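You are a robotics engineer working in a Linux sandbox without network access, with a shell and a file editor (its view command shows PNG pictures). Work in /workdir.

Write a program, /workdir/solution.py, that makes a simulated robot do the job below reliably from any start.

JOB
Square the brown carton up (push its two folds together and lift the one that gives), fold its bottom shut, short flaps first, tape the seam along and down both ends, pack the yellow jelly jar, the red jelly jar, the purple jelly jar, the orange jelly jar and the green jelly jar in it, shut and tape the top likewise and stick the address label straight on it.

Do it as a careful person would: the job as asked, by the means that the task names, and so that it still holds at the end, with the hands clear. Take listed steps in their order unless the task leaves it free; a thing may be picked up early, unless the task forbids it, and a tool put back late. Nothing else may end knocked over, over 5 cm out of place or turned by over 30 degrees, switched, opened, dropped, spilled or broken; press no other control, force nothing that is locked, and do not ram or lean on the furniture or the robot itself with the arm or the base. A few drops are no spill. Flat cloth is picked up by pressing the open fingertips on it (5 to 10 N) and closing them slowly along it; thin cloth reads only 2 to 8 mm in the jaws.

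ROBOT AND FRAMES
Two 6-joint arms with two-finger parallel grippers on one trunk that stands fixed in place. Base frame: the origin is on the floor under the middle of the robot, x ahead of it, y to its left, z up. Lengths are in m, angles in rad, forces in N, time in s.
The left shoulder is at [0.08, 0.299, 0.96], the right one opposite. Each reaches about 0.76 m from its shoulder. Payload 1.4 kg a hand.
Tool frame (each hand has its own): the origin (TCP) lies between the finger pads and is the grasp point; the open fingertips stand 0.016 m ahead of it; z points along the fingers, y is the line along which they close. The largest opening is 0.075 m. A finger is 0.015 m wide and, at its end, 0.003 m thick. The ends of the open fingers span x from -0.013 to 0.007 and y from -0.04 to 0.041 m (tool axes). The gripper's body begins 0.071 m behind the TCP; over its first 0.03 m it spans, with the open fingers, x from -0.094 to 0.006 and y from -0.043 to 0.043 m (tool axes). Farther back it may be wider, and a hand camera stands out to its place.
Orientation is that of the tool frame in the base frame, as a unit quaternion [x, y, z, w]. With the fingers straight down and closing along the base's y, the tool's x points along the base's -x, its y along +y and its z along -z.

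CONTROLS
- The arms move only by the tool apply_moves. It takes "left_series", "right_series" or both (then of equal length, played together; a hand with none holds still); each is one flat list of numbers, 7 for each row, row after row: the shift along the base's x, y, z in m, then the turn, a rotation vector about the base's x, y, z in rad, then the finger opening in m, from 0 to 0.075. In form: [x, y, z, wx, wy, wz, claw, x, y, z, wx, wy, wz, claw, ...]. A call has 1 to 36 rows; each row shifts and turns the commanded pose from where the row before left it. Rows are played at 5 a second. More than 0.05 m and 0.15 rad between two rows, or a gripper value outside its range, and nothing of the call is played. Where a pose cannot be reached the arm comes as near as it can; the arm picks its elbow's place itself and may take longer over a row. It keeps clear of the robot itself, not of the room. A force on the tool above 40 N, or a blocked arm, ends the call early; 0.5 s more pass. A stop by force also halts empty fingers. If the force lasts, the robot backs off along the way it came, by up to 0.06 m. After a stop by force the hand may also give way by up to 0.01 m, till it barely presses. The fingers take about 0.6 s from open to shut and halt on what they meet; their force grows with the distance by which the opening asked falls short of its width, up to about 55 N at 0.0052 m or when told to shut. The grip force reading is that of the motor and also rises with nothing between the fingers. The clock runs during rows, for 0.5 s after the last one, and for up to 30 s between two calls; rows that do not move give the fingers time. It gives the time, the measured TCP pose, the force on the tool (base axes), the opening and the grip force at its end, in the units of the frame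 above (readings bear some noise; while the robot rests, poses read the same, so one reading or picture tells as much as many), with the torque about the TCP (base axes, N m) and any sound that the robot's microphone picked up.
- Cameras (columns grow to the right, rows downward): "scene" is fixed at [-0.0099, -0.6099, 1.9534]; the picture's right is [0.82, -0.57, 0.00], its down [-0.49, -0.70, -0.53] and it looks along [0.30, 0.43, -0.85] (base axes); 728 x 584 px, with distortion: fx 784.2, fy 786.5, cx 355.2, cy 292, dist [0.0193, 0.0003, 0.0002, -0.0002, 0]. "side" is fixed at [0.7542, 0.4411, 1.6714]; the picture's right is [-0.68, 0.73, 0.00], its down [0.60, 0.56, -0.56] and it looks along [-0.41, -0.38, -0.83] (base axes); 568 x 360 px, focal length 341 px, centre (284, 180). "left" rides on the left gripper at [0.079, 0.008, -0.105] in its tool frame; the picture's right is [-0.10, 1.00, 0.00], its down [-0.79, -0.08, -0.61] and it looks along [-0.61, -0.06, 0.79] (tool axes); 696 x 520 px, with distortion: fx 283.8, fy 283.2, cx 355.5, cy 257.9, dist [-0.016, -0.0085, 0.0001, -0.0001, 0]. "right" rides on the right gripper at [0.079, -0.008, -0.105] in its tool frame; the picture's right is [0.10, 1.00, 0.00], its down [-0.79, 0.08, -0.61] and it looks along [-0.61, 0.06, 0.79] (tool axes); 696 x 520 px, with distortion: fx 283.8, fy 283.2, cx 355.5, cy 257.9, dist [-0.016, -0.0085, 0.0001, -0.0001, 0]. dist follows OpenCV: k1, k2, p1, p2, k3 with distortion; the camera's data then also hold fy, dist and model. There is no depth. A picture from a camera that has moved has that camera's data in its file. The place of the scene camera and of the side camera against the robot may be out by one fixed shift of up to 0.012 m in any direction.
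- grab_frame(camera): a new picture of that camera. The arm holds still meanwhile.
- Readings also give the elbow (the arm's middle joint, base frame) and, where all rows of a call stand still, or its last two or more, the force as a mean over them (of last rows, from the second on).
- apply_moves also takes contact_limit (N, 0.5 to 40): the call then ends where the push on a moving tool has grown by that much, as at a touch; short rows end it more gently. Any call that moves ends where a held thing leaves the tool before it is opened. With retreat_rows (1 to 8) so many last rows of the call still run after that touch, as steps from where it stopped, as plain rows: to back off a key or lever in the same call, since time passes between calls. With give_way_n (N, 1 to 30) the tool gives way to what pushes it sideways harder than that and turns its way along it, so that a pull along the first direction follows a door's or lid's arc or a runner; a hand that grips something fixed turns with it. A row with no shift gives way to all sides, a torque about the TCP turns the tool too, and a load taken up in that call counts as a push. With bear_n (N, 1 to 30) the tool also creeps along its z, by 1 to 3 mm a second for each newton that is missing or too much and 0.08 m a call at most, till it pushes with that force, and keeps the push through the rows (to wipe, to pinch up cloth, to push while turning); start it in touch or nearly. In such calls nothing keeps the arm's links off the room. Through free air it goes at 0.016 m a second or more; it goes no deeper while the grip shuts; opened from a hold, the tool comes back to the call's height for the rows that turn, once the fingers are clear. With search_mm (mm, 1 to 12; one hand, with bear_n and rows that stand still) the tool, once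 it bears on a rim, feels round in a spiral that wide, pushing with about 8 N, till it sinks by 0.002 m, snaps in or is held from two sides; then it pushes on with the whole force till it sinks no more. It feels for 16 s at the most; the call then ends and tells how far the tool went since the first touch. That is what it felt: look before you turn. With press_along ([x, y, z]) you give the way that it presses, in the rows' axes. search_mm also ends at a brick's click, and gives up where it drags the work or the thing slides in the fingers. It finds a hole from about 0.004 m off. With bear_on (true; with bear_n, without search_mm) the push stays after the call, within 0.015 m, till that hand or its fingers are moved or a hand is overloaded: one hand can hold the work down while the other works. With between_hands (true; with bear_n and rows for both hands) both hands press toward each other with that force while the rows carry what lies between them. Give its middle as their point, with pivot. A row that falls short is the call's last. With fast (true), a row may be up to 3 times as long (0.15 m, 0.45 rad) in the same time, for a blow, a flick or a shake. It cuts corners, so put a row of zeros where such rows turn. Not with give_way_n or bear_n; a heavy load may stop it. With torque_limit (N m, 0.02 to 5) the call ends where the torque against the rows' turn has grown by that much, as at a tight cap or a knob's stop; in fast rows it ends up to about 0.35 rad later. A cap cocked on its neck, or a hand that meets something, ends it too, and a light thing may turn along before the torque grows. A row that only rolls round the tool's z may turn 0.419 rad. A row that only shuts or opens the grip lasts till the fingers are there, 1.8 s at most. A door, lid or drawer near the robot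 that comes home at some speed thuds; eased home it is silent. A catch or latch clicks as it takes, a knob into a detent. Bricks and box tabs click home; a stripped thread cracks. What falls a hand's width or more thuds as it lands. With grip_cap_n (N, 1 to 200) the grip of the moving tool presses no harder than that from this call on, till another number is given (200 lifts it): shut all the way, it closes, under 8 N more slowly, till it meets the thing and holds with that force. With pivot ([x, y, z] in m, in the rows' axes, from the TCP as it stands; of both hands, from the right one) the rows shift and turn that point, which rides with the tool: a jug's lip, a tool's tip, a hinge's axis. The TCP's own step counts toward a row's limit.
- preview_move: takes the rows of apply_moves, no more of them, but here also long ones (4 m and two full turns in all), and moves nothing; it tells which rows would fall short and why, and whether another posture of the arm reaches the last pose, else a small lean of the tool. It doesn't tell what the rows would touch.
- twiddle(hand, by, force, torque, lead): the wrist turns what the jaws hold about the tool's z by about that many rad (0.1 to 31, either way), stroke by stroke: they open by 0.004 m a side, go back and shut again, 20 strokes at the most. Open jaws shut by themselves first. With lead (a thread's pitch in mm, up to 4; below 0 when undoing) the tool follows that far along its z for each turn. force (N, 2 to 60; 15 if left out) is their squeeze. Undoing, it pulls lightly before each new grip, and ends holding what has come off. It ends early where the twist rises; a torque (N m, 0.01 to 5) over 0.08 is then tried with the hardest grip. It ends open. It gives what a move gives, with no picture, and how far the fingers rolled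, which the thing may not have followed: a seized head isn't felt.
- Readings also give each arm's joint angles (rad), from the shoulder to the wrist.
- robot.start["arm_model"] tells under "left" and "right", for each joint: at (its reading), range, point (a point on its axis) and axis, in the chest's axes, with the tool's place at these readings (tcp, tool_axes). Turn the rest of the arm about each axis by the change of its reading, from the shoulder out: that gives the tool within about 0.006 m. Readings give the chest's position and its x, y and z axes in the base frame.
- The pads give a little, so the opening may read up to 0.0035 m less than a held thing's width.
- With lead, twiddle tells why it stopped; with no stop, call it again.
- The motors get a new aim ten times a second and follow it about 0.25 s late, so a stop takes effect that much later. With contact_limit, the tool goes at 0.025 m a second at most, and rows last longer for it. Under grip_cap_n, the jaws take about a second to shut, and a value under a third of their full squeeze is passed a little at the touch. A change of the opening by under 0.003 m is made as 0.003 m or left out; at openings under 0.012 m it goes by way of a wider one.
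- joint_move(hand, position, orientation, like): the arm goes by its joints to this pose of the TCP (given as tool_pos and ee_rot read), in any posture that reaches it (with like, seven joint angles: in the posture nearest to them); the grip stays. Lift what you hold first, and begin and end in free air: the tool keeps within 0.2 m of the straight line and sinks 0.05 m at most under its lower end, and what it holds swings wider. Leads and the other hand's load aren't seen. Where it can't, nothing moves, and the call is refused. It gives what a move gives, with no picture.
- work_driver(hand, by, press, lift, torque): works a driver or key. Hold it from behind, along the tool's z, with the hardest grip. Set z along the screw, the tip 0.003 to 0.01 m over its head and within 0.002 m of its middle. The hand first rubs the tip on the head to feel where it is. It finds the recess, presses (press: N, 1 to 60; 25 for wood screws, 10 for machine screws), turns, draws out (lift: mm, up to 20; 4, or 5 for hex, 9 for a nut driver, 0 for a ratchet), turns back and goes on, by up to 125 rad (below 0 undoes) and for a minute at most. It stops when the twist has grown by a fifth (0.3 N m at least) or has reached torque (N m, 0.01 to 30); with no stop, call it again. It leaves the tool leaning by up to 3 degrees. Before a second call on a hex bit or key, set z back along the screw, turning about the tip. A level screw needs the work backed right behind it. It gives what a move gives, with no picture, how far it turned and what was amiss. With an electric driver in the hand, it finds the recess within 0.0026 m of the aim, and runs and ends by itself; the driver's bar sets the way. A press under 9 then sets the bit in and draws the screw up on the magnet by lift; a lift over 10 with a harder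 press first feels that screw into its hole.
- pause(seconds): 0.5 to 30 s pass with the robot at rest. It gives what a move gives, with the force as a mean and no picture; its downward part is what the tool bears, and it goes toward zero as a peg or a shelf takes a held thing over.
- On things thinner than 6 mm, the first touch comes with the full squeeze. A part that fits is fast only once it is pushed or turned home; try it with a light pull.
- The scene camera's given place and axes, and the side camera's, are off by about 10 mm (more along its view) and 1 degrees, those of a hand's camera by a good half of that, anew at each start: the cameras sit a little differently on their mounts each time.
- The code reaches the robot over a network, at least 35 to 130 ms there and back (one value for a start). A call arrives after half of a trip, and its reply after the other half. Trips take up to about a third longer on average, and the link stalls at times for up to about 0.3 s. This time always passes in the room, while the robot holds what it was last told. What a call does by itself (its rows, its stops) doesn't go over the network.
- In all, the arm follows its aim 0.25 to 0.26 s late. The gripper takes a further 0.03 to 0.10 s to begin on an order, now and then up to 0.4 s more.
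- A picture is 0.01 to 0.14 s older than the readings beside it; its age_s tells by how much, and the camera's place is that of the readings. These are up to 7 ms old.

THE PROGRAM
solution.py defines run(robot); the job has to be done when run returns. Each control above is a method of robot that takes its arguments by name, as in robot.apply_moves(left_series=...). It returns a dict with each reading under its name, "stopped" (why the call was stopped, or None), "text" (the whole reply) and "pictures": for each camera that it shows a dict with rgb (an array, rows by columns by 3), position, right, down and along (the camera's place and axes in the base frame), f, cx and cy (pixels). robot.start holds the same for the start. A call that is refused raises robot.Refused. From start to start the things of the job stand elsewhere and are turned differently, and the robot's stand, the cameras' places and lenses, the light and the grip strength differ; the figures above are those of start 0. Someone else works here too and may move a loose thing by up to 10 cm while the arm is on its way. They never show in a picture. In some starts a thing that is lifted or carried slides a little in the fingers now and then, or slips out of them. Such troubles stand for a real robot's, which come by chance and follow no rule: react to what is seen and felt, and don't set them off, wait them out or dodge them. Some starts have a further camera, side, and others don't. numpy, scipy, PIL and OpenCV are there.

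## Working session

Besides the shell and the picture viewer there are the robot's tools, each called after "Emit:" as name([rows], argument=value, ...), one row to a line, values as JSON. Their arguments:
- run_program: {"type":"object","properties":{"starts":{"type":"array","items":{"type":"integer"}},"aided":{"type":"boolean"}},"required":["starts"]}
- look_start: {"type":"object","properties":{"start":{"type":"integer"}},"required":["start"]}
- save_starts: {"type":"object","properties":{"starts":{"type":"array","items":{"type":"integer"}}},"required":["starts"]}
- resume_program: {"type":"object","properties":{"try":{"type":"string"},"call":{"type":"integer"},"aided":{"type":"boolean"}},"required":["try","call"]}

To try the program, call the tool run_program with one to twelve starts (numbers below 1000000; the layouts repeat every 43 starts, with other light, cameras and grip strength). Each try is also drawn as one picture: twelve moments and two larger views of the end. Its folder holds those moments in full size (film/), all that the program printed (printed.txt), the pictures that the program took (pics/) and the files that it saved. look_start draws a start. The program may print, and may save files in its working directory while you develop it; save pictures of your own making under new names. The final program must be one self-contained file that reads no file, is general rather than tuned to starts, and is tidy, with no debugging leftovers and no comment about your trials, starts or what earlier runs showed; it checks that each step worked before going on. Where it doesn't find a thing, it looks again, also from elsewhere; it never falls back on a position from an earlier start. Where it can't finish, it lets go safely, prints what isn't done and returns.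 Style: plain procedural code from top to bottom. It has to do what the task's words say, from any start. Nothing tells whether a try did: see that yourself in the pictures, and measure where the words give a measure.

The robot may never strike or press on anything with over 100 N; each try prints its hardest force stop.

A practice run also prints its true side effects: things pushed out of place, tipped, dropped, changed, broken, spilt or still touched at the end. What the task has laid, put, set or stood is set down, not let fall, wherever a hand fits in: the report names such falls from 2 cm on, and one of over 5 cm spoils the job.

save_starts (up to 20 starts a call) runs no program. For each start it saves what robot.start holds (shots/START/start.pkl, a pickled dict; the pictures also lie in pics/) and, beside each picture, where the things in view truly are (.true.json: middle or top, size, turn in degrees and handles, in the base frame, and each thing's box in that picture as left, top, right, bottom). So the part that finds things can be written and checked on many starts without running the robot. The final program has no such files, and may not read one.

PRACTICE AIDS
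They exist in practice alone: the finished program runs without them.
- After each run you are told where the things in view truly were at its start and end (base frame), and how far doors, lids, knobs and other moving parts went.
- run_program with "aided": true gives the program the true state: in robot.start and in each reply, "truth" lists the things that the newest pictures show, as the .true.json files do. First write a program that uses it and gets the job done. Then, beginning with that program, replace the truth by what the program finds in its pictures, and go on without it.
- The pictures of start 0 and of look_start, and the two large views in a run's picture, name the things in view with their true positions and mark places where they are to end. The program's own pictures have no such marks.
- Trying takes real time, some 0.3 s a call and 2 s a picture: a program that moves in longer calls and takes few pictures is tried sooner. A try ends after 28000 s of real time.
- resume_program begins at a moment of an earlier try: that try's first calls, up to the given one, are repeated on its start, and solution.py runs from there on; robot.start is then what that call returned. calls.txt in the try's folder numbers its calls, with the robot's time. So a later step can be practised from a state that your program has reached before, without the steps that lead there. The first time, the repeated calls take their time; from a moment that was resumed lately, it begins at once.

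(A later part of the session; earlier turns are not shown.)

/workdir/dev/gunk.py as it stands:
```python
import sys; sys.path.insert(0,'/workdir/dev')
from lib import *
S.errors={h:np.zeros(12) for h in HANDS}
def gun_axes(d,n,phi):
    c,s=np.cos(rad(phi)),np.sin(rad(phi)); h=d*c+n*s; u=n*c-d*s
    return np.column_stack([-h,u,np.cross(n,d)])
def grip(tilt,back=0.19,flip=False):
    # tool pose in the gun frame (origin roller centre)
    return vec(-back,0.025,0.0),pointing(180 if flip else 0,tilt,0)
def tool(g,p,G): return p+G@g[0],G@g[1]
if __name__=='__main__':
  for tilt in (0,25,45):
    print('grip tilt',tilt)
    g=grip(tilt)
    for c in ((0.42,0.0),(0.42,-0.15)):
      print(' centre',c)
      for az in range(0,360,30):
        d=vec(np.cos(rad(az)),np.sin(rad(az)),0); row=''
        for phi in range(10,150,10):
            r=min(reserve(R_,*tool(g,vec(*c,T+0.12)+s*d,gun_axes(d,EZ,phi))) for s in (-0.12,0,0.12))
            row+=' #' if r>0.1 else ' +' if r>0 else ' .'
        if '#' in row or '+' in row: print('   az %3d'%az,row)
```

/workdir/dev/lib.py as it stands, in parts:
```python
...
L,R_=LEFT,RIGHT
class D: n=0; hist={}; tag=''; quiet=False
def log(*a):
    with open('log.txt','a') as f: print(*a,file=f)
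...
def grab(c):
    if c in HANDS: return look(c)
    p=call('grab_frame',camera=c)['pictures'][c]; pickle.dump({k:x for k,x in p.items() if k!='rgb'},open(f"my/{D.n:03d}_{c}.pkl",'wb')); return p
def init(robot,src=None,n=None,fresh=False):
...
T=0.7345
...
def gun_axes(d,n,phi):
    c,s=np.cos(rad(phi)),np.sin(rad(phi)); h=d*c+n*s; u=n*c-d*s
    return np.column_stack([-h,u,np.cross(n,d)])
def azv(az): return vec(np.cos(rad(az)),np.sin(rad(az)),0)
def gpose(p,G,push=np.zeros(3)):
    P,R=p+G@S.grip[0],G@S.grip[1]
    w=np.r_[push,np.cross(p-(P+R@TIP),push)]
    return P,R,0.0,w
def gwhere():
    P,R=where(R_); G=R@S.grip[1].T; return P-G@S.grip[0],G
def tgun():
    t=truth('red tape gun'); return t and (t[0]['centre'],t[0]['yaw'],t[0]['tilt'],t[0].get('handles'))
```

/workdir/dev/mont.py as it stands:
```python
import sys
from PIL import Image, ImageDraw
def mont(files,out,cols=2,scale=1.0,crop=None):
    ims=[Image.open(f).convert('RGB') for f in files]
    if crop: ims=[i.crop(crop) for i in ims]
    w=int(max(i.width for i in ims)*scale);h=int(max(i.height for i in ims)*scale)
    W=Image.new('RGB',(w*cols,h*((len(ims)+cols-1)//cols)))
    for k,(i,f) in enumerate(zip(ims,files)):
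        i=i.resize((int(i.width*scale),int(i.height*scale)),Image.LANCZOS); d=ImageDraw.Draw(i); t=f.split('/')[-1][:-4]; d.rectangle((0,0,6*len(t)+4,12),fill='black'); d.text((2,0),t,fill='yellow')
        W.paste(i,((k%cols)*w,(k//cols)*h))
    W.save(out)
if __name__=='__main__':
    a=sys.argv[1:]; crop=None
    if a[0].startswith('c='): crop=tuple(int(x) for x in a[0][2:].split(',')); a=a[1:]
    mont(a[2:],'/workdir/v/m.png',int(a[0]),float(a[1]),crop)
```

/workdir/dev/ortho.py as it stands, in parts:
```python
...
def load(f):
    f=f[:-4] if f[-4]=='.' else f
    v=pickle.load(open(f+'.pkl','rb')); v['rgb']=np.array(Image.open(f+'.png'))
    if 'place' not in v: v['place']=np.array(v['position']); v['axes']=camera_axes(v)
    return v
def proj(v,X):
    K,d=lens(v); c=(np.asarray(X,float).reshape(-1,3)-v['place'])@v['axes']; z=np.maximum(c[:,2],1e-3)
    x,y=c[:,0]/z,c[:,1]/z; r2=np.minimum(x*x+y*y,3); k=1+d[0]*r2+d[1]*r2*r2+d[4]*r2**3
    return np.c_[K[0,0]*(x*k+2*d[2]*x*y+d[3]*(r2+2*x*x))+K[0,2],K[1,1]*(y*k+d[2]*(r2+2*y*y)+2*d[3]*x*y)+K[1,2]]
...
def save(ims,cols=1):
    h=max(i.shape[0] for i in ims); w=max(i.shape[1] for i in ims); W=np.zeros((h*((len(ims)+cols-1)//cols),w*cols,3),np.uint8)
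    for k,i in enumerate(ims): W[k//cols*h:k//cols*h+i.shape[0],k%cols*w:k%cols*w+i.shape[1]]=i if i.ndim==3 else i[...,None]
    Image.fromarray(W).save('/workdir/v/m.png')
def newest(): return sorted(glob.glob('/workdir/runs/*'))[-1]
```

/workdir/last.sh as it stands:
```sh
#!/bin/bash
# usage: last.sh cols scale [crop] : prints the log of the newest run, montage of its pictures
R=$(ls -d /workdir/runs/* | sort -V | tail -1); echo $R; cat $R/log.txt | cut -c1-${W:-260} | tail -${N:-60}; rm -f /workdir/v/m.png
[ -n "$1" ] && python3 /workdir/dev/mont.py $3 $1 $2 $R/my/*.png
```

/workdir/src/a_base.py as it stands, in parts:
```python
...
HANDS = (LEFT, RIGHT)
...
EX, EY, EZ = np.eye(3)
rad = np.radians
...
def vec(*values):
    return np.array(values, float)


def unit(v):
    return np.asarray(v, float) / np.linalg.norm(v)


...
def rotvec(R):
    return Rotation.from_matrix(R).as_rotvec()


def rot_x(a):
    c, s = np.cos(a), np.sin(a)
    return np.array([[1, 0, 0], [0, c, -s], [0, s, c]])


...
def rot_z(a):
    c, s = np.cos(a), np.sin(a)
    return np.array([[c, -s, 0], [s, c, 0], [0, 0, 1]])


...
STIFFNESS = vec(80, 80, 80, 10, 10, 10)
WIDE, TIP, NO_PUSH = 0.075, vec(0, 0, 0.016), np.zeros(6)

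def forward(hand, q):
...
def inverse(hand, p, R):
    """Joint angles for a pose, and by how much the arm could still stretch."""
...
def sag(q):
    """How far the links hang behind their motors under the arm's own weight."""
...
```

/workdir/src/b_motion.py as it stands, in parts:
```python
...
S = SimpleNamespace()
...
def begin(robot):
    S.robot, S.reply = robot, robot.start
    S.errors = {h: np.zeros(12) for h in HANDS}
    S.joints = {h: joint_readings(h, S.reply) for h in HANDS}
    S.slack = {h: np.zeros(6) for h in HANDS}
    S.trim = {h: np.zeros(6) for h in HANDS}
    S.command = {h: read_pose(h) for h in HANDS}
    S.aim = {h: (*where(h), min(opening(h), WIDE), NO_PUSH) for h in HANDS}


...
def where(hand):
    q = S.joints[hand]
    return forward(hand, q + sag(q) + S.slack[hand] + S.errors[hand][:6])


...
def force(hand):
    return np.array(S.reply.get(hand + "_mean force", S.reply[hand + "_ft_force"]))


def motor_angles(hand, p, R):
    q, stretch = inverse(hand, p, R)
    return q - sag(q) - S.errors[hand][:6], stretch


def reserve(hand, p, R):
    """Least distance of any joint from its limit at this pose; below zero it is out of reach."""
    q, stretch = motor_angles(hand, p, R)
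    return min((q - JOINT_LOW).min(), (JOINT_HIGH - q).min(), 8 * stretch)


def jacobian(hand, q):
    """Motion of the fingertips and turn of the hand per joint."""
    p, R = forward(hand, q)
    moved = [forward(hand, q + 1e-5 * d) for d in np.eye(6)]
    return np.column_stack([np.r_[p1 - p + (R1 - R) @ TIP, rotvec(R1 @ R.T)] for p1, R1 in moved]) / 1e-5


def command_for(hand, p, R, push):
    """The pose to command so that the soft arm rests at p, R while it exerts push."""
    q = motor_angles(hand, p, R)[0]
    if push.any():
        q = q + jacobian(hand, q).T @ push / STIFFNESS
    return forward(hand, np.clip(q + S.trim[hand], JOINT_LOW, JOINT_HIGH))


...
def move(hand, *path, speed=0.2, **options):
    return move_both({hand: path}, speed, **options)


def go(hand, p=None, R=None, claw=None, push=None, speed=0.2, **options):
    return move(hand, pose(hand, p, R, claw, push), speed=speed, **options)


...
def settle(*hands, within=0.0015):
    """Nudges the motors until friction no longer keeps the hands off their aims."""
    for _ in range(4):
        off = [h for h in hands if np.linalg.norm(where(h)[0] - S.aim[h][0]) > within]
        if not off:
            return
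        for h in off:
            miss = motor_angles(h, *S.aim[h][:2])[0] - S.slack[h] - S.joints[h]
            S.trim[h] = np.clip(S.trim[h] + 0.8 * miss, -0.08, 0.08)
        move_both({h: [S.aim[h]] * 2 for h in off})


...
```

Emit:
run_program(starts=[17], aided=true)

```text
start 17: the program ran to its end; ended at 19 s after 14 calls; force stops 0; side effects: pc gun is still touched; picture: runs/026_start17/film.png
truly, at the start (base frame, m): brown carton middle [0.445, 0.085, 0.742], turned -90.0 degrees; jelly jar middle [0.331, 0.439, 0.772], turned 65.0 degrees; brown carton inside top [0.4, 0.085, 0.818], turned -90.0 degrees; jelly jar middle [0.409, 0.342, 0.772], turned -115.0 degrees; jelly jar middle [0.426, 0.441, 0.772], turned -154.0 degrees; jelly jar middle [0.51, -0.43, 0.772], turned -110.0 degrees; jelly jar middle [0.369, -0.496, 0.772], turned 27.0 degrees; address label middle [0.54, 0.305, 0.815], turned -90.0 degrees; red tape gun middle [0.489, -0.303, 0.769], turned 5.0 degrees; parcel twine middle [0.61, -0.49, 0.778], turned -90.0 degrees; brown carton right bottom flap middle [0.36, -0.1, 0.744], turned to -0.0 degrees (shut 90.0, open 0.0); gift tag box middle [0.57, 0.535, 0.755], turned -82.0 degrees; brown carton right wall middle [0.445, -0.1, 0.744], turned to 2.0 degrees (shut 90.0, open 0.0); brown carton back bottom flap middle [0.356, -0.065, 0.751], turned to 0.0 degrees (shut 90.0, open 0.0); brown carton back wall middle [0.445, -0.065, 0.751], turned to 178.0 degrees (shut 90.0, open 0.0); label feeder middle [0.566, 0.305, 0.777], turned -90.0 degrees
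truly, at the end (base frame, m): jelly jar middle [0.331, 0.439, 0.772], turned 65.0 degrees; brown carton inside top [0.4, 0.085, 0.818], turned -90.0 degrees; jelly jar middle [0.409, 0.342, 0.772], turned -115.0 degrees; jelly jar middle [0.426, 0.441, 0.772], turned -154.0 degrees; jelly jar middle [0.51, -0.43, 0.772], turned -110.0 degrees; jelly jar middle [0.369, -0.496, 0.772], turned 27.0 degrees; address label middle [0.54, 0.305, 0.815], turned -90.0 degrees; red tape gun middle [0.31, -0.191, 0.937], turned 46.0 degrees; brown carton left bottom flap middle [0.36, 0.12, 0.748], turned to 0.0 degrees (shut 90.0, open 0.0); brown carton left wall middle [0.445, 0.12, 0.748], turned to 2.0 degrees (shut 90.0, open 0.0); brown carton front bottom flap middle [0.356, 0.085, 0.742], turned to 0.0 degrees (shut 90.0, open 0.0); brown carton left top flap middle [0.53, 0.12, 0.748], turned to 0.0 degrees (shut 90.0, open 0.0); brown carton front top flap middle [0.534, 0.085, 0.742], turned to 0.0 degrees (shut 90.0, open 0.0); brown carton back bottom flap middle [0.356, -0.065, 0.751], turned to 0.0 degrees (shut 90.0, open 0.0); brown carton back wall middle [0.445, -0.065, 0.751], turned to 178.0 degrees (shut 90.0, open 0.0); brown carton right bottom flap middle [0.36, -0.1, 0.744], turned to -0.0 degrees (shut 90.0, open 0.0)
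truly, parts that move: brown carton right bottom flap turns from 90 (shut) to 0 (open) degrees: -0 at the start, -0 to -0 on the way, -0 at the end; brown carton right wall turns from 90 (shut) to 0 (open) degrees: 2 at the start, 2 to 2 on the way, 2 at the end; brown carton back bottom flap turns from 90 (shut) to 0 (open) degrees: 0 at the start, 0 to 0 on the way, 0 at the end; brown carton back wall turns from 90 (shut) to 0 (open) degrees: 178 at the start, 178 to 178 on the way, 178 at the end; brown carton front bottom flap turns from 90 (shut) to 0 (open) degrees: 0 at the start, 0 to 0 on the way, 0 at the end; brown carton left bottom flap turns from 90 (shut) to 0 (open) degrees: 0 at the start, 0 to 0 on the way, 0 at the end; brown carton left wall turns from 90 (shut) to 0 (open) degrees: 2 at the start, 2 to 2 on the way, 2 at the end; brown carton front top flap turns from 90 (shut) to 0 (open) degrees: 0 at the start, 0 to 0 on the way, 0 at the end
```

```bash
cd /workdir && W=900 ./last.sh 3 0.75
```

```text
/workdir/runs/026_start17
/workdir/runs/026_start17 28463ddb
#1 [3] R[0.412 -0.322 0.842] e[1 -3 2] r0 F[-1 0 1] o50 g0 L[0.4 0.055 0.901] e[0 5 1] r1 F[-4 2 -1] o75 g0 C[0.445 0.085 0.742] y-90 t0 bb:0 bw:178 fb:0 ft:0 lb:0 lw:2 rb:-0
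#2 [5] R[0.442 -0.317 0.769] e[-2 -2 1] r0 F[-4 0 0] o50 g0 C[0.445 0.085 0.742] y-90 t0 bb:0 bw:178 fb:0 ft:0 lb:0 lw:2 rb:-0
#3 [6] settle R[0.445 -0.315 0.767] e[0 0 -1] r0 F[-2 0 0] o50 g0 C[0.445 0.085 0.742] y-90 t0 bb:0 bw:178 fb:0 ft:0 lb:0 lw:2 rb:-0
([0.489, -0.303, 0.769], 5.0, 0, [[0.397, -0.328, 0.769]])
#5 [8] R[0.446 -0.314 0.767] e[2 1 0] r0 F[-1 0 1] o22 g56 C[0.445 0.085 0.742] y-90 t0 bb:0 bw:178 fb:0 ft:0 lb:0 lw:2 rb:-0
#6 [9] R[0.446 -0.314 0.767] e[2 1 0] r0 F[-2 0 1] o22 g56 C[0.445 0.085 0.742] y-90 t0 bb:0 bw:178 fb:0 ft:0 lb:0 lw:2 rb:-0
([0.489, -0.303, 0.769], 5.0, 0, [[0.397, -0.328, 0.769]])
[-0.204  0.032  0.003]
#7 [10] R[0.426 -0.315 0.831] e[-19 0 -17] r5 F[0 -1 -7] o22 g56 C[0.445 0.085 0.742] y-90 t0 bb:0 bw:178 fb:0 ft:0 lb:0 lw:2 rb:-0
#8 [12] R[0.426 -0.315 0.831] e[-19 0 -17] r5 F[0 0 -5] o22 g56 C[0.445 0.085 0.742] y-90 t0 bb:0 bw:178 fb:0 ft:0 lb:0 lw:2 rb:-0
([0.466, -0.304, 0.825], 5.0, 5, [[0.374, -0.329, 0.833]]) [-0.12, 0.35, -0.01]
{'stopped': None, 'time_s': 11.5, 'left_tool_pos': [0.3906, 0.0414, 0.9087], 'left_ee_rot': [0.6, 0.718, -0.242, 0.259], 'left_ft_force': [-1.9, 1.7, -0.3], 'left_mean force': [-1.35, 0.78, -0.2], 'left_torque': [0.04, 0.04, -0.02], 'left_opening': 0.075, 'left_gripper_force': 0.1, 'left_joint angles': [0.513, 0.302, 0.0, 1.848, 0.508, 1.009, -0.738], 'left_elbow': [0.146, 0.2518, 1.212], 'right_tool_pos': [0.4058, -0.3238, 0.8321], 'right_ee_rot': [-0.011, 0.991, 0.004, 0.135], 'right_ft_force': [0.8, -1.4, -4.3], 'right_mean force': [0.01, -0.16, -4.68], 'right_torque': [-0.12, 0.35, -0.01], 'right_opening': 0.0218, 'right_gripper_force': 55.6, 'right_joint angles': [-0.072, 0.349, 0.0, 2.016, 0.508, 1.541, -0.089], 'right_elbow': [0.1701, -0.3079, 1.2081], "right joints allow a turn about the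 tool's z of": [2.269, -1.92], 'chest position': [-0.0, -0.0001, 0.96], 'chest axes': [[1.0, 0
  !reserve right -0.1 [ 0.25  0.57  2.9  -1.64 -0.67 -1.71]
#11 [18] R[0.33 -0.173 0.995] e[-1 2 -16] r3 F[-2 -4 -6] o22 g56 L[0.4 0.127 0.854] e[0 -3 4] r1 F[0 0 1] o0 g40 bb:0 bw:178 fb:0 ft:0 lb:0 lt:0 lw:2 rb:-0
([0.31, -0.191, 0.937], 46.0, 89, [[0.31, -0.194, 1.032]])
```

View /workdir/v/m.png

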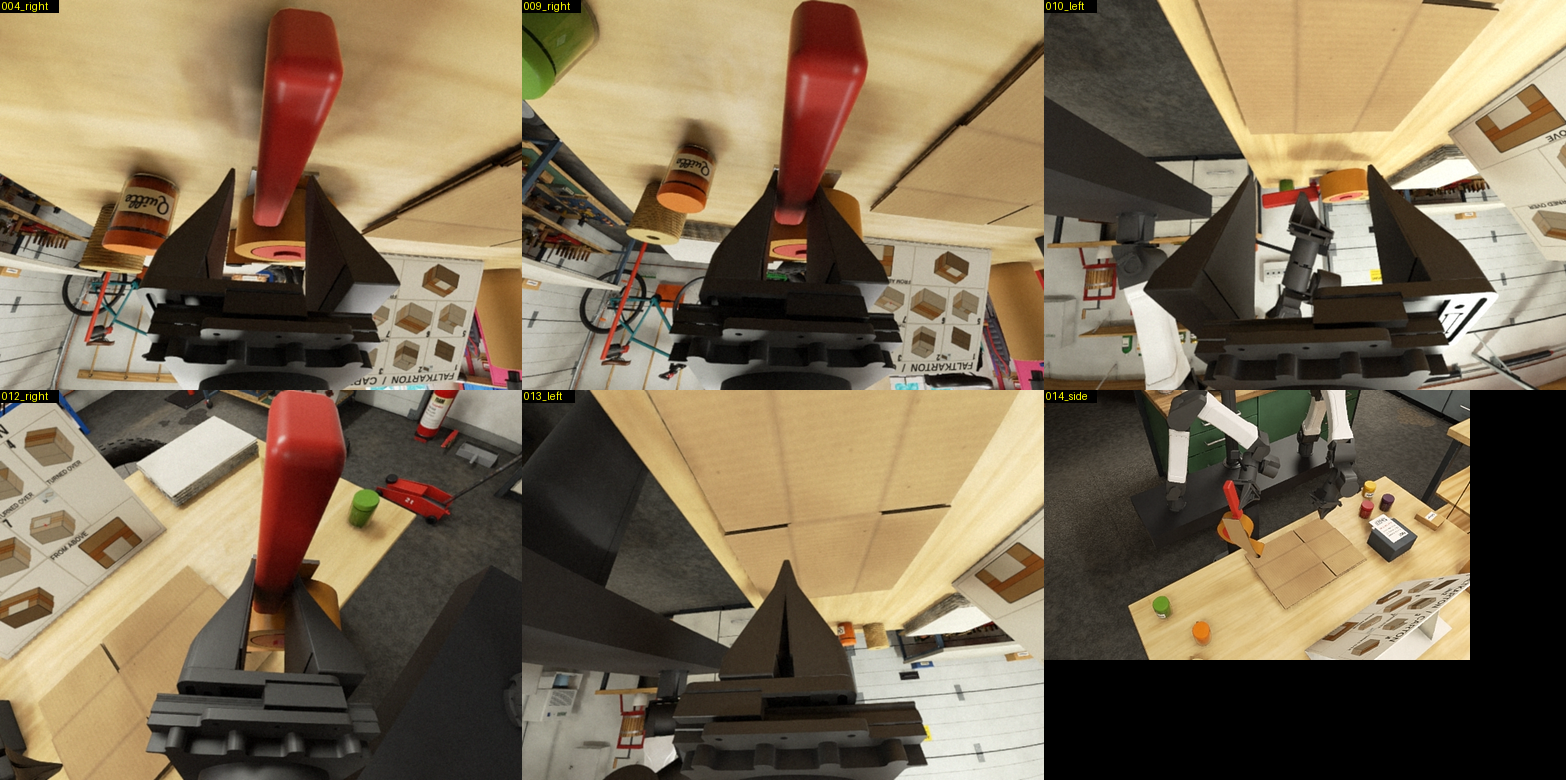

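```bash
cd /workdir && python3 - <<'EOF'
s=open('/workdir/src/b_motion.py').read()
s=s.replace('''    S.trim = {h: np.zeros(6) for h in HANDS}
''','''    S.trim = {h: np.zeros(6) for h in HANDS}
    S.load = {h: NO_LOAD for h in HANDS}
    S.aim = {h: (None, None, WIDE, NO_PUSH) for h in HANDS}
''')
s=s.replace('''    return forward(hand, q + sag(q) + S.slack[hand] + S.errors[hand][:6])''','''    return forward(hand, q + sag(q) + S.slack[hand] + S.errors[hand][:6] - FLEX * torques(hand, q, S.aim[hand][3]))''')
s=s.replace('''def command_for(''','''def torques(hand, q, push):
    """What the joints exert to push with the fingertips and to bear the hand's load."""
    weight, middle = S.load[hand]
    lever = forward(hand, q)[1] @ (middle - TIP)
    return jacobian(hand, q).T @ (push + weight * np.r_[EZ, np.cross(lever, EZ)])


def command_for(''')
s=s.replace('''    if push.any():
        q = q + jacobian(hand, q).T @ push / STIFFNESS
''','''    if push.any() or S.load[hand][0]:
        q = q + torques(hand, q, push) * (1 / STIFFNESS + FLEX)
''')
s=s.replace('''            miss = motor_angles(h, *S.aim[h][:2])[0] - S.slack[h] - S.joints[h]
''','''            miss = inverse(h, *S.aim[h][:2])[0] - inverse(h, *where(h))[0]
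''')
open('/workdir/src/b_motion.py','w').write(s)
s=open('/workdir/src/a_base.py').read()
s=s.replace("WIDE, TIP, NO_PUSH = 0.075, vec(0, 0, 0.016), np.zeros(6)","FLEX = rad([0.03, 0.03, 0.025, 0.25, 0.65, 0.3])\nWIDE, TIP, NO_PUSH, NO_LOAD = 0.075, vec(0, 0, 0.016), np.zeros(6), (0.0, np.zeros(3))")
open('/workdir/src/a_base.py','w').write(s)
EOF
cat >> dev/lib.py <<'EOF'
def camto(h,c,target,up=-15,claw=0.075,do=True):
    v=S.views[0 if h==L else 1]; m,A=v['mount']; c=np.array(c)
    z=unit(np.array(target)-c); best=None
    for a in range(0,360,10):
        x=unit(np.cross(z,[np.cos(rad(a)),np.sin(rad(a)),0.01])); 
        for x in (x,np.cross(z,x)):
            C=np.column_stack([x,np.cross(z,x),z])@rot_x(rad(up)); R=C@A.T; p=c-R@m
            s=min(reserve(h,p,R),0.2)-abs(rotvec(R@S.aim[h][1].T)).sum()*0.02
            if (p+R@TIP)[2]>0.78 and (best is None or s>best[0]): best=(s,p,R)
    if do: go(h,best[1],best[2],claw)
    return best
def glog(tag=''):
    p,G=gwhere(); log('  gun',tag,p,'ga',G[:,0].round(2),'F',force(R_).round(1),'M',S.reply['right_torque'],tgun())
EOF
cat > solution.py <<'EOF'
import sys; sys.path.insert(0,'/workdir/dev')
from lib import *
@main
def run(robot):
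    init(robot,'026',14)
    S.load[R_]=(4.5,S.grip[1].T@(vec(-0.115,0.04,0)-S.grip[0]))
    d=azv(45); G=gun_axes(d,EZ,100); p0=vec(0.38,-0.13,T+0.011+0.011)
    move(R_,gpose(p0+EZ*0.03,G)); glog()
    camto(L,(0.36,0.10,0.86),(0.42,-0.09,0.75))
    move(R_,gpose(p0,G),speed=0.05); glog()
    move(R_,gpose(p0,G,-EZ*6),speed=0.05); glog(); grab(L)
    move(R_,gpose(p0+d*0.05,G,-EZ*6),speed=0.05); glog(); grab(L)
    move(R_,gpose(p0+d*0.1,G,-EZ*6),speed=0.05); glog(); grab(L); grab('side'); grab('scene'); grab(R_)
EOF
```

```text
(no output)
```

Emit:
resume_program(try="runs/026_start17", call=14, aided=true)

```text
start 17: the program ran to its end; ended at 29 s after 12 calls; force stops 0; side effects: pc gun is still touched; picture: runs/027_start17/film.png
truly, at the start (base frame, m): brown carton middle [0.445, 0.085, 0.742], turned -90.0 degrees; jelly jar middle [0.331, 0.439, 0.772], turned 65.0 degrees; brown carton inside top [0.4, 0.085, 0.818], turned -90.0 degrees; jelly jar middle [0.409, 0.342, 0.772], turned -115.0 degrees; jelly jar middle [0.426, 0.441, 0.772], turned -154.0 degrees; jelly jar middle [0.51, -0.43, 0.772], turned -110.0 degrees; jelly jar middle [0.369, -0.496, 0.772], turned 27.0 degrees; address label middle [0.54, 0.305, 0.815], turned -90.0 degrees; red tape gun middle [0.489, -0.303, 0.769], turned 5.0 degrees; parcel twine middle [0.61, -0.49, 0.778], turned -90.0 degrees; brown carton right bottom flap middle [0.36, -0.1, 0.744], turned to -0.0 degrees (shut 90.0, open 0.0); gift tag box middle [0.57, 0.535, 0.755], turned -82.0 degrees; brown carton right wall middle [0.445, -0.1, 0.744], turned to 2.0 degrees (shut 90.0, open 0.0); brown carton back bottom flap middle [0.356, -0.065, 0.751], turned to 0.0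 degrees (shut 90.0, open 0.0); brown carton back wall middle [0.445, -0.065, 0.751], turned to 178.0 degrees (shut 90.0, open 0.0); label feeder middle [0.566, 0.305, 0.777], turned -90.0 degrees
truly, at the end (base frame, m): jelly jar middle [0.331, 0.439, 0.772], turned 65.0 degrees; brown carton inside top [0.4, 0.082, 0.822], turned -90.0 degrees; jelly jar middle [0.409, 0.342, 0.772], turned -115.0 degrees; jelly jar middle [0.426, 0.441, 0.772], turned -154.0 degrees; jelly jar middle [0.51, -0.43, 0.772], turned -110.0 degrees; jelly jar middle [0.369, -0.496, 0.772], turned 27.0 degrees; address label middle [0.54, 0.305, 0.815], turned -90.0 degrees; red tape gun middle [0.355, -0.155, 0.894], turned 31.0 degrees; brown carton back bottom flap middle [0.356, -0.065, 0.749], turned to 0.4 degrees (shut 90.0, open 0.0); brown carton back wall middle [0.445, -0.065, 0.749], turned to 178.0 degrees (shut 90.0, open 0.0); brown carton right bottom flap middle [0.36, -0.1, 0.742], turned to 0.0 degrees (shut 90.0, open 0.0); brown carton right wall middle [0.445, -0.1, 0.742], turned to 2.0 degrees (shut 90.0, open 0.0); brown carton front bottom flap middle [0.356, 0.085, 0.746], turned to -0.0 degrees (shut 90.0, open 0.0); brown carton back top flap middle [0.534, -0.065, 0.749], turned to 0.0 degrees (shut 90.0, open 0.0); brown carton left bottom flap middle [0.36, 0.12, 0.753], turned to 0.0 degrees (shut 90.0, open 0.0); brown carton left wall middle [0.445, 0.12, 0.753], turned to 2.0 degrees (shut 90.0, open 0.0)
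truly, parts that move: brown carton right bottom flap turns from 90 (shut) to 0 (open) degrees: -0 at the start, -0 to 0.1 on the way, 0 at the end; brown carton right wall turns from 90 (shut) to 0 (open) degrees: 2 at the start, 2 to 2 on the way, 2 at the end; brown carton back bottom flap turns from 90 (shut) to 0 (open) degrees: 0 at the start, 0 to 0.4 on the way, 0.4 at the end; brown carton back wall turns from 90 (shut) to 0 (open) degrees: 178 at the start, 178 to 178 on the way, 178 at the end; brown carton front bottom flap turns from 90 (shut) to 0 (open) degrees: 0 at the start, 0 to 0 on the way, -0 at the end; brown carton left bottom flap turns from 90 (shut) to 0 (open) degrees: 0 at the start, 0 to 0 on the way, 0 at the end; brown carton left wall turns from 90 (shut) to 0 (open) degrees: 2 at the start, 2 to 2 on the way, 2 at the end; brown carton front top flap turns from 90 (shut) to 0 (open) degrees: 0 at the start, 0 to 0 on the way, 0 at the end
```

```bash
cd /workdir && ./last.sh 3 0.75
```

```text
/workdir/runs/027_start17
#15 [20] R[0.335 -0.17 0.984] e[4 5 1] r2 F[0 1 -3] o22 g56 C[0.445 0.085 0.742] y-90 t0 bb:0 bw:178 fb:0 ft:0 lb:0 lt:0 lw:2
  gun  [ 0.387 -0.121  0.79 ] ga [ 0.14  0.15 -0.98] F [-0.4  0.6 -3.2] M [0.11, 0.1, 0.0] ([0.318, -0.191, 0.927], 31.0, 92, [[0.313, -0.19, 1.022]])
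#16 [21] L[0.395 -0.017 0.828] e[-1 5 1] r0 F[-2 2 1] o75 g0 C[0.445 0.085 0.742] y-90 t0 bb:0 bt:0 bw:178 fb:0 lb:0 rb:-0 rw:2
#17 [23] R[0.332 -0.172 0.955] e[2 3 2] r1 F[0 -1 -3] o22 g56 C[0.445 0.085 0.742] y-90 t0 bb:0 bt:0 bw:178 fb:0 lb:0 rb:-0 rw:2
  gun  [ 0.385 -0.123  0.761] ga [ 0.14  0.14 -0.98] F [-0.2 -1.2 -3. ] M [0.06, 0.03, 0.02] ([0.317, -0.193, 0.899], 30.0, 93, [[0.312, -0.192, 0.994]])
#18 [24] R[0.33 -0.175 0.95 ] e[-1 0 -2] r1 F[-1 3 2] o22 g56 C[0.445 0.085 0.746] y-90 t2 bb:0 bt:0 bw:178 fb:0 lb:0 rb:0 rw:2
  gun  [ 0.377 -0.131  0.754] ga [ 0.11  0.12 -0.99] F [-1.1  2.7  1.9] M [0.36, -0.18, -0.03] ([0.313, -0.195, 0.891], 35.0, 91, [[0.311, -0.193, 0.986]])
#20 [26] R[0.363 -0.139 0.952] e[-4 0 -1] r1 F[-2 -2 2] o22 g55 bb:0 bt:0 bw:178 fb:-0 lb:0 lw:2 rb:0 rw:2
  gun  [ 0.409 -0.096  0.755] ga [ 0.11  0.11 -0.99] F [-1.7 -1.7  2.2] M [0.15, -0.11, 0.06] ([0.347, -0.16, 0.893], 34.0, 92, [[0.346, -0.158, 0.988]])
#22 [28] R[0.37 -0.133 0.952] e[-32 -28 0] r2 F[-3 -3 2] o22 g56 right hand out of reach,:row 2 (row 2: the arm would meet the other arm; short by 0.007 m and 0.0 rad) bb:0 bt:0 bw:178 fb:-0 lb:0 lw:2 rb:0 rw:2
  gun  [ 0.416 -0.091  0.754] ga [ 0.11  0.1  -0.99] F [-2.6 -3.3  2. ] M [0.23, -0.14, 0.1] ([0.354, -0.155, 0.894], 31.0, 92, [[0.354, -0.151, 0.989]])
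```

View /workdir/v/m.png

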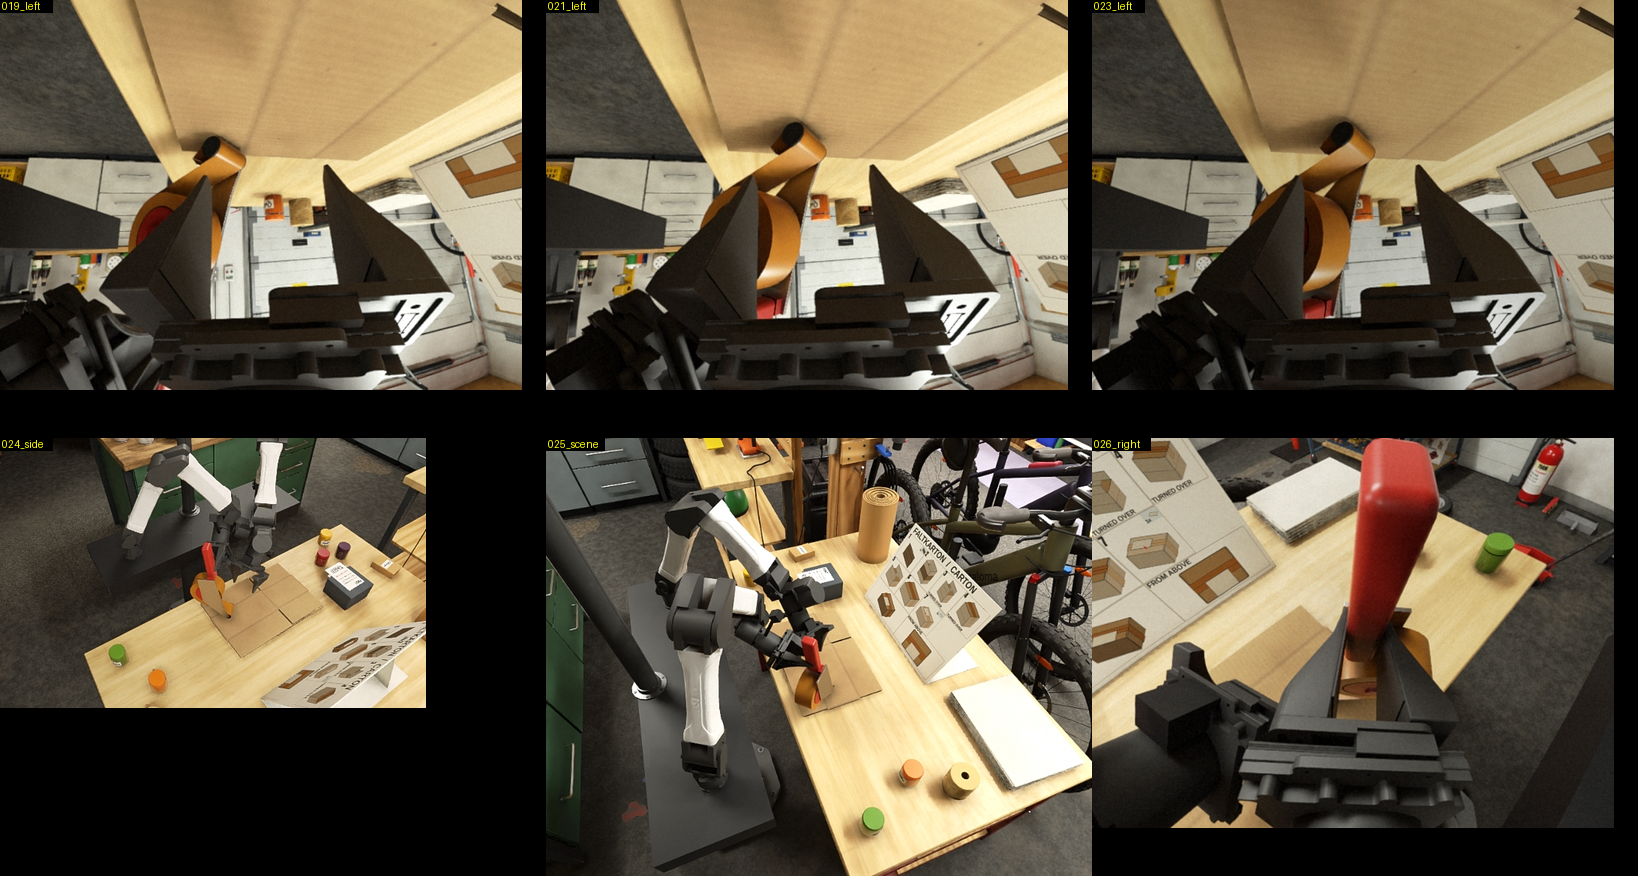

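```bash
cd /workdir && cat > /tmp/q.py <<'EOF'
import sys; sys.path.insert(0,'/workdir/dev')
from ortho import *
ims=[]
for n,p in (('019',(0.377,-0.131,0.754)),('023',(0.416,-0.091,0.754))):
    v=load(newest()+f'/my/{n}_left'); gn=np.cross(EZ,azv(45)); im=v['rgb'].copy()
    im=cv2.resize(im[100:340,180:460],None,fx=2.6,fy=2.6,interpolation=cv2.INTER_CUBIC)
    for u in proj(v,[np.array(p)+gn*0.024,np.array(p)-gn*0.024]): cv2.circle(im,tuple(((u-[180,100])*2.6).astype(int)),3,(0,0,255),-1)
    ims.append(im)
save(ims,2)
EOF
python3 /tmp/q.py
```

```text
(no output)
```

View /workdir/v/m.png

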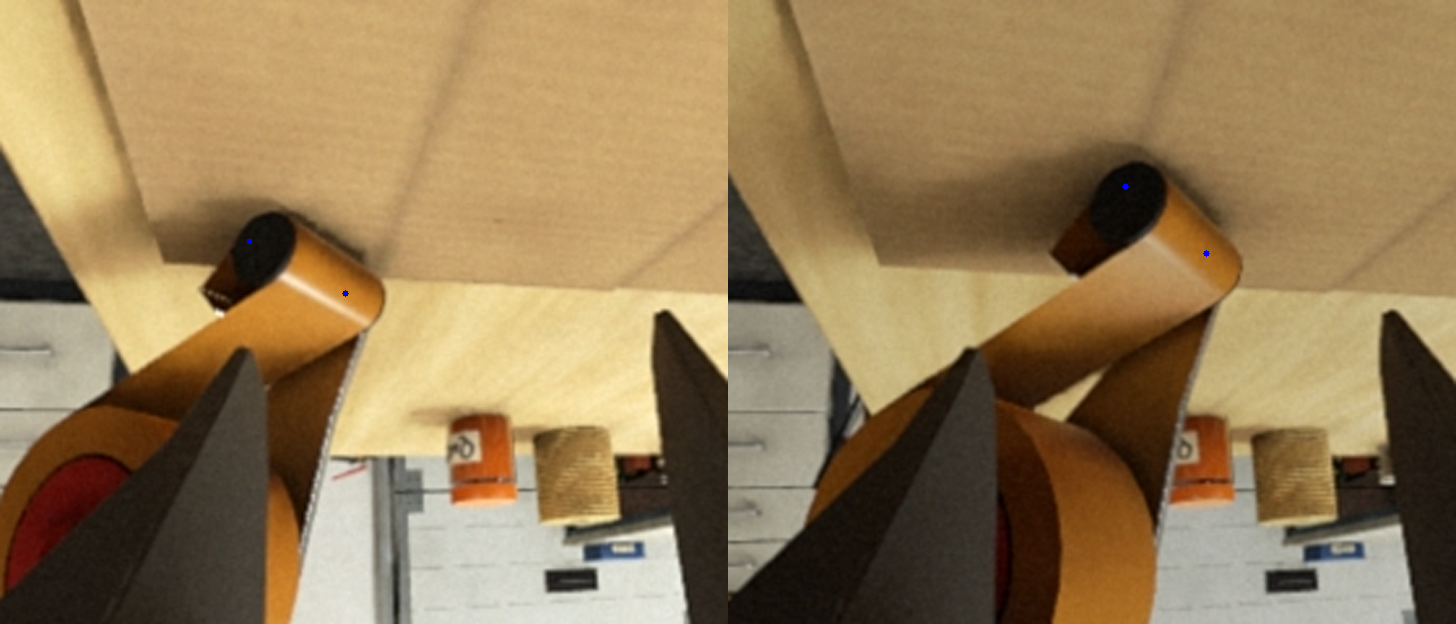

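```bash
cd /workdir && cat > solution.py <<'EOF'
import sys; sys.path.insert(0,'/workdir/dev')
from lib import *
@main
def run(robot):
    init(robot,'026',14)
    S.load[R_]=(3.7,S.grip[1].T@(vec(-0.115,0.04,0)-S.grip[0]))
    d=azv(45); p0=vec(0.36,-0.13,T+0.011+0.009)
    move(R_,gpose(p0+EZ*0.03,gun_axes(d,EZ,100)))
    camto(L,(0.42,0.18,0.87),(0.42,-0.09,0.75))
    D.quiet=True
    for phi,f in ((100,16),(125,10),(145,10)):
        G=gun_axes(d,EZ,phi)
        move(R_,gpose(p0+EZ*0.02,G))
        move(R_,gpose(p0,G),gpose(p0,G,-EZ*f),gpose(p0,G,-EZ*f),speed=0.05); glog()
        move(R_,gpose(p0+d*0.07,G,-EZ*f),speed=0.04); glog(); grab(L)
        move(R_,gpose(p0+d*0.07+EZ*0.03,G),speed=0.04); glog(); grab(L)
EOF
```

```text
(no output)
```

Emit:
resume_program(try="runs/026_start17", call=14)

```text
start 17: the program ran to its end; ended at 46 s after 20 calls; force stops 0; side effects: pc gun is still touched; picture: runs/028_start17/film.png
truly, at the start (base frame, m): brown carton middle [0.445, 0.085, 0.742], turned -90.0 degrees; jelly jar middle [0.331, 0.439, 0.772], turned 65.0 degrees; brown carton inside top [0.4, 0.085, 0.818], turned -90.0 degrees; jelly jar middle [0.409, 0.342, 0.772], turned -115.0 degrees; jelly jar middle [0.426, 0.441, 0.772], turned -154.0 degrees; jelly jar middle [0.51, -0.43, 0.772], turned -110.0 degrees; jelly jar middle [0.369, -0.496, 0.772], turned 27.0 degrees; address label middle [0.54, 0.305, 0.815], turned -90.0 degrees; red tape gun middle [0.489, -0.303, 0.769], turned 5.0 degrees; parcel twine middle [0.61, -0.49, 0.778], turned -90.0 degrees; brown carton right bottom flap middle [0.36, -0.1, 0.744], turned to -0.0 degrees (shut 90.0, open 0.0); gift tag box middle [0.57, 0.535, 0.755], turned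 -82.0 degrees; brown carton right wall middle [0.445, -0.1, 0.744], turned to 2.0 degrees (shut 90.0, open 0.0); brown carton back bottom flap middle [0.356, -0.065, 0.751], turned to 0.0 degrees (shut 90.0, open 0.0); brown carton back wall middle [0.445, -0.065, 0.751], turned to 178.0 degrees (shut 90.0, open 0.0); label feeder middle [0.566, 0.305, 0.777], turned -90.0 degrees
truly, at the end (base frame, m): jelly jar middle [0.331, 0.439, 0.772], turned 65.0 degrees; brown carton inside top [0.4, 0.085, 0.818], turned -90.0 degrees; jelly jar middle [0.409, 0.342, 0.772], turned -115.0 degrees; jelly jar middle [0.426, 0.441, 0.772], turned -154.0 degrees; jelly jar middle [0.51, -0.43, 0.772], turned -110.0 degrees; jelly jar middle [0.369, -0.496, 0.772], turned 27.0 degrees; address label middle [0.54, 0.305, 0.815], turned -90.0 degrees; red tape gun middle [0.355, -0.122, 0.896], turned 47.0 degrees; brown carton front bottom flap middle [0.356, 0.085, 0.742], turned to 0.0 degrees (shut 90.0, open 0.0); brown carton left wall middle [0.445, 0.12, 0.748], turned to 2.0 degrees (shut 90.0, open 0.0); brown carton left bottom flap middle [0.36, 0.12, 0.748], turned to 0.0 degrees (shut 90.0, open 0.0); brown carton back wall middle [0.445, -0.065, 0.751], turned to 178.0 degrees (shut 90.0, open 0.0); brown carton back bottom flap middle [0.356, -0.065, 0.751], turned to 0.4 degrees (shut 90.0, open 0.0); brown carton front top flap middle [0.534, 0.085, 0.742], turned to -0.0 degrees (shut 90.0, open 0.0); brown carton left top flap middle [0.53, 0.12, 0.748], turned to 0.0 degrees (shut 90.0, open 0.0); brown carton right wall middle [0.445, -0.1, 0.744], turned to 2.0 degrees (shut 90.0, open 0.0)
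truly, parts that move: brown carton right bottom flap turns from 90 (shut) to 0 (open) degrees: -0 at the start, -0 to -0 on the way, -0 at the end; brown carton right wall turns from 90 (shut) to 0 (open) degrees: 2 at the start, 2 to 2 on the way, 2 at the end; brown carton back bottom flap turns from 90 (shut) to 0 (open) degrees: 0 at the start, 0 to 0.5 on the way, 0.4 at the end; brown carton back wall turns from 90 (shut) to 0 (open) degrees: 178 at the start, 178 to 178 on the way, 178 at the end; brown carton left bottom flap turns from 90 (shut) to 0 (open) degrees: 0 at the start, 0 to 0 on the way, 0 at the end; brown carton left wall turns from 90 (shut) to 0 (open) degrees: 2 at the start, 2 to 2 on the way, 2 at the end; brown carton front bottom flap turns from 90 (shut) to 0 (open) degrees: 0 at the start, 0 to 0 on the way, 0 at the end; brown carton left top flap turns from 90 (shut) to 0 (open) degrees: 0 at the start, 0 to 0 on the way, 0 at the end
```

```bash
cd /workdir && ./last.sh 3 1.7 c=200,100,500,340
```

```text
/workdir/runs/028_start17
#15 [20] R[0.313 -0.172 0.978] e[3 3 -2] r2 F[0 0 -4] o22 g56 
#16 [21] L[0.419 0.055 0.85 ] e[2 4 2] r1 F[2 -1 0] o75 g0 
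  gun  [ 0.359 -0.138  0.756] ga [ 0.12  0.1  -0.99] F [-0.9  0.6 11.5] M [0.63, -0.88, -0.1] []
  gun  [ 0.382 -0.118  0.755] ga [ 0.03 -0.02 -1.  ] F [-2.5 -4.2 17.1] M [0.23, -0.29, -0.03] []
  gun  [ 0.41  -0.072  0.78 ] ga [ 0.13  0.14 -0.98] F [-0.9 -3.4 -4.7] M [0.12, 0.12, -0.02] []
  gun  [ 0.366 -0.129  0.763] ga [ 0.42  0.39 -0.82] F [5.1 2.8 8.1] M [1.0, 0.79, -0.71] []
  gun  [ 0.407 -0.074  0.755] ga [ 0.4   0.42 -0.81] F [-2.4 -2.2  4. ] M [0.53, -0.47, -0.06] []
  gun  [ 0.432 -0.043  0.813] ga [ 0.46  0.48 -0.75] F [ 0.6 -0.2 -5.7] M [-0.04, 0.17, 0.05] []
#29 [40] R[0.279 -0.205 0.898] e[12 14 -2] r10 F[3 1 0] o22 g56 STOP stopped in row 4 (right hand): the arm was blocked (forearm on the robot's body) right hand out of reach,:row 3 (row 3: the arm would meet the robot's body; short by 0.013 m and 0.035 rad) 
  gun  [ 0.418 -0.069  0.832] ga [ 0.62  0.64 -0.46] F [ 4.9 -2.4  5.2] M [0.05, 0.06, 0.06] []
  gun  [ 0.425 -0.034  0.772] ga [ 0.47  0.6  -0.65] F [-0.8  0.4 -0.9] M [-0.17, 0.07, -0.07] []
  gun  [0.457 0.021 0.915] ga [ 0.59  0.73 -0.34] F [-0.3 -0.7 -0.8] M [-0.21, 0.27, 0.12] []
```

View /workdir/v/m.png

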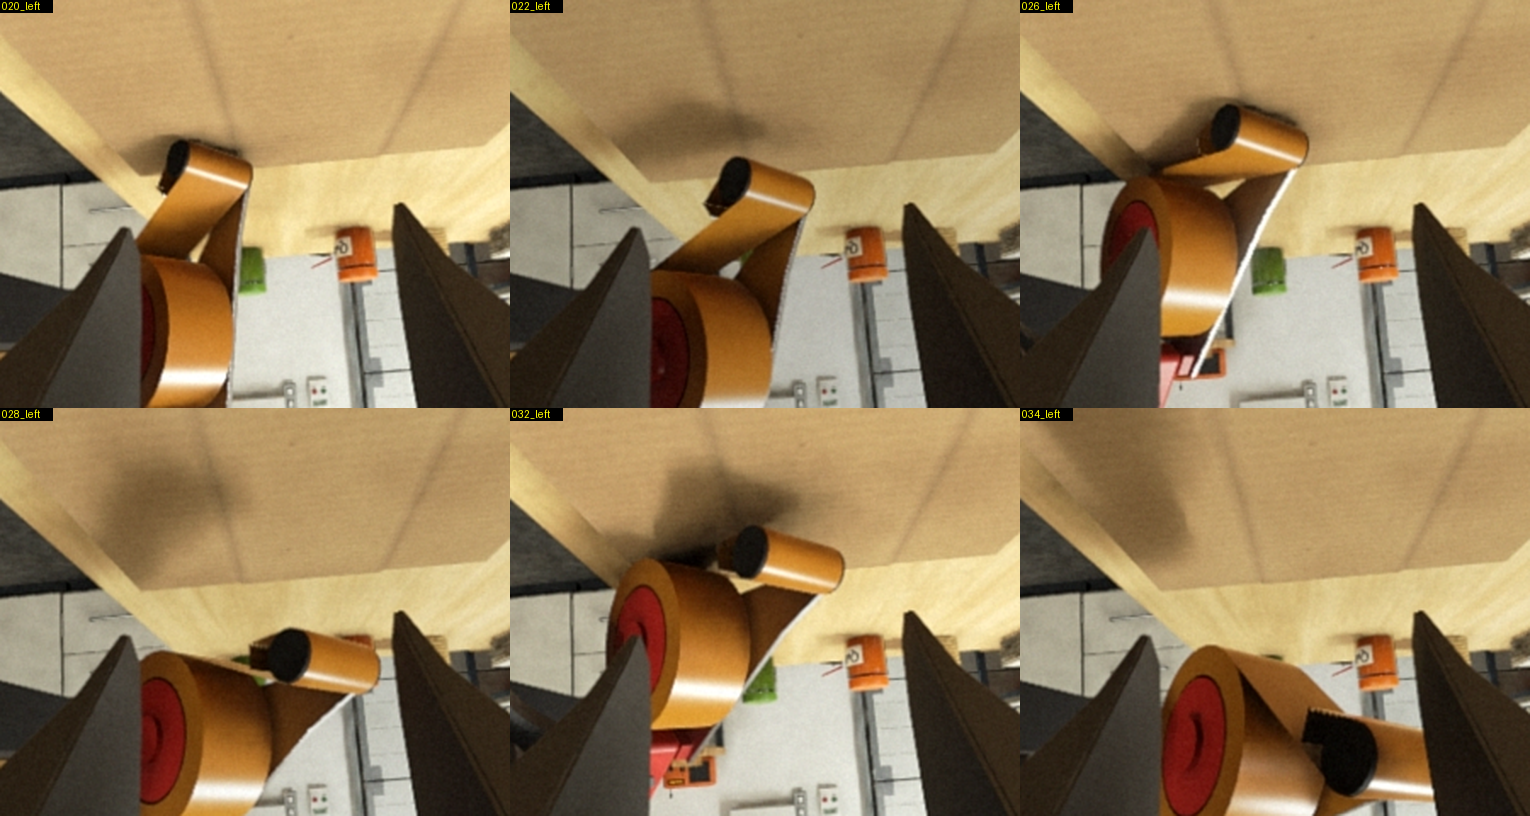

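```bash
cd /workdir && cat > /tmp/q.py <<'EOF'
import sys; sys.path.insert(0,'/workdir/dev')
from gunk import *
for tilt in (25,):
    g=grip(tilt,0.204)
    for c in ((0.43,0.12),(0.44,-0.05)):
      print(c)
      for az in range(0,360,15):
        d=vec(np.cos(rad(az)),np.sin(rad(az)),0); row=''
        for phi in range(10,140,10):
            r=min(reserve(R_,*tool(g,vec(*c,T+0.025)+s*d,gun_axes(d,EZ,phi))) for s in (-0.04,0,0.04))
            row+=' #' if r>0.1 else ' +' if r>0 else ' .'
        if '#' in row or '+' in row: print('   az %3d'%az,row)
EOF
python3 /tmp/q.py
```

```text
(0.43, 0.12)
   az  45  . . . . . . . . . . . . +
   az  60  . . . . . . . . . . # # #
   az  75  . . . . . . . . + + + # #
   az 120  + . . . . . . . . . . . .
   az 135  # . . . . . . . . . . . .
   az 150  + + . . . . . . . . . . .
   az 165  . + . . . . . . . . . . .
   az 180  . . + . . . . . . . . . .
   az 195  . . + + + . . . . . . . .
   az 210  . + # # # # # . . . . . .
   az 225  + # # # # + . . . . . . .
(0.44, -0.05)
   az  30  . . . . . . . . . . . + #
   az  45  . . . . . . . . + # # # #
   az  60  . . . . . . . # # # # # #
   az 180  . . . + + + + . + + . . .
   az 195  . . # # # # # # # . . . .
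   az 210  + # # # # # + . . . . . .
```

```bash
cd /workdir && cat > solution.py <<'EOF'
import sys; sys.path.insert(0,'/workdir/dev')
from lib import *
@main
def run(robot):
    init(robot,'026',10)
    S.aim={h:(*S.aim[h][:3],NO_PUSH) for h in HANDS}
    S.load[R_]=(3.7,S.grip[1].T@(vec(-0.115,0.04,0)-S.grip[0]))
    go(L,vec(0.35,0.33,0.95))
    move(R_,gpose(vec(0.58,-0.15,0.88),rot_z(rad(40))),gpose(vec(0.52,-0.02,T+0.08),gun_axes(azv(205),EZ,30)))
    D.quiet=True
    for phi,f,az,p0 in ((30,8,205,(0.50,-0.03)),(60,8,200,(0.50,-0.03)),(45,8,200,(0.48,0.135))):
        d=azv(az); p0=vec(*p0,T+0.011+0.009)
        G=gun_axes(d,EZ,phi)
        move(R_,gpose(p0+EZ*0.03,G))
        camto(L,p0+vec(-0.1,0.24,0.14),p0+d*0.04)
        move(R_,gpose(p0,G),gpose(p0,G,-EZ*f),gpose(p0,G,-EZ*f),speed=0.05); glog()
        move(R_,gpose(p0+d*0.08,G,-EZ*f),speed=0.04); glog(); grab(L)
        move(R_,gpose(p0+d*0.08+EZ*0.03,G),speed=0.04); glog(); grab(L)
        go(L,vec(0.35,0.33,0.95))
EOF
```

```text
(no output)
```

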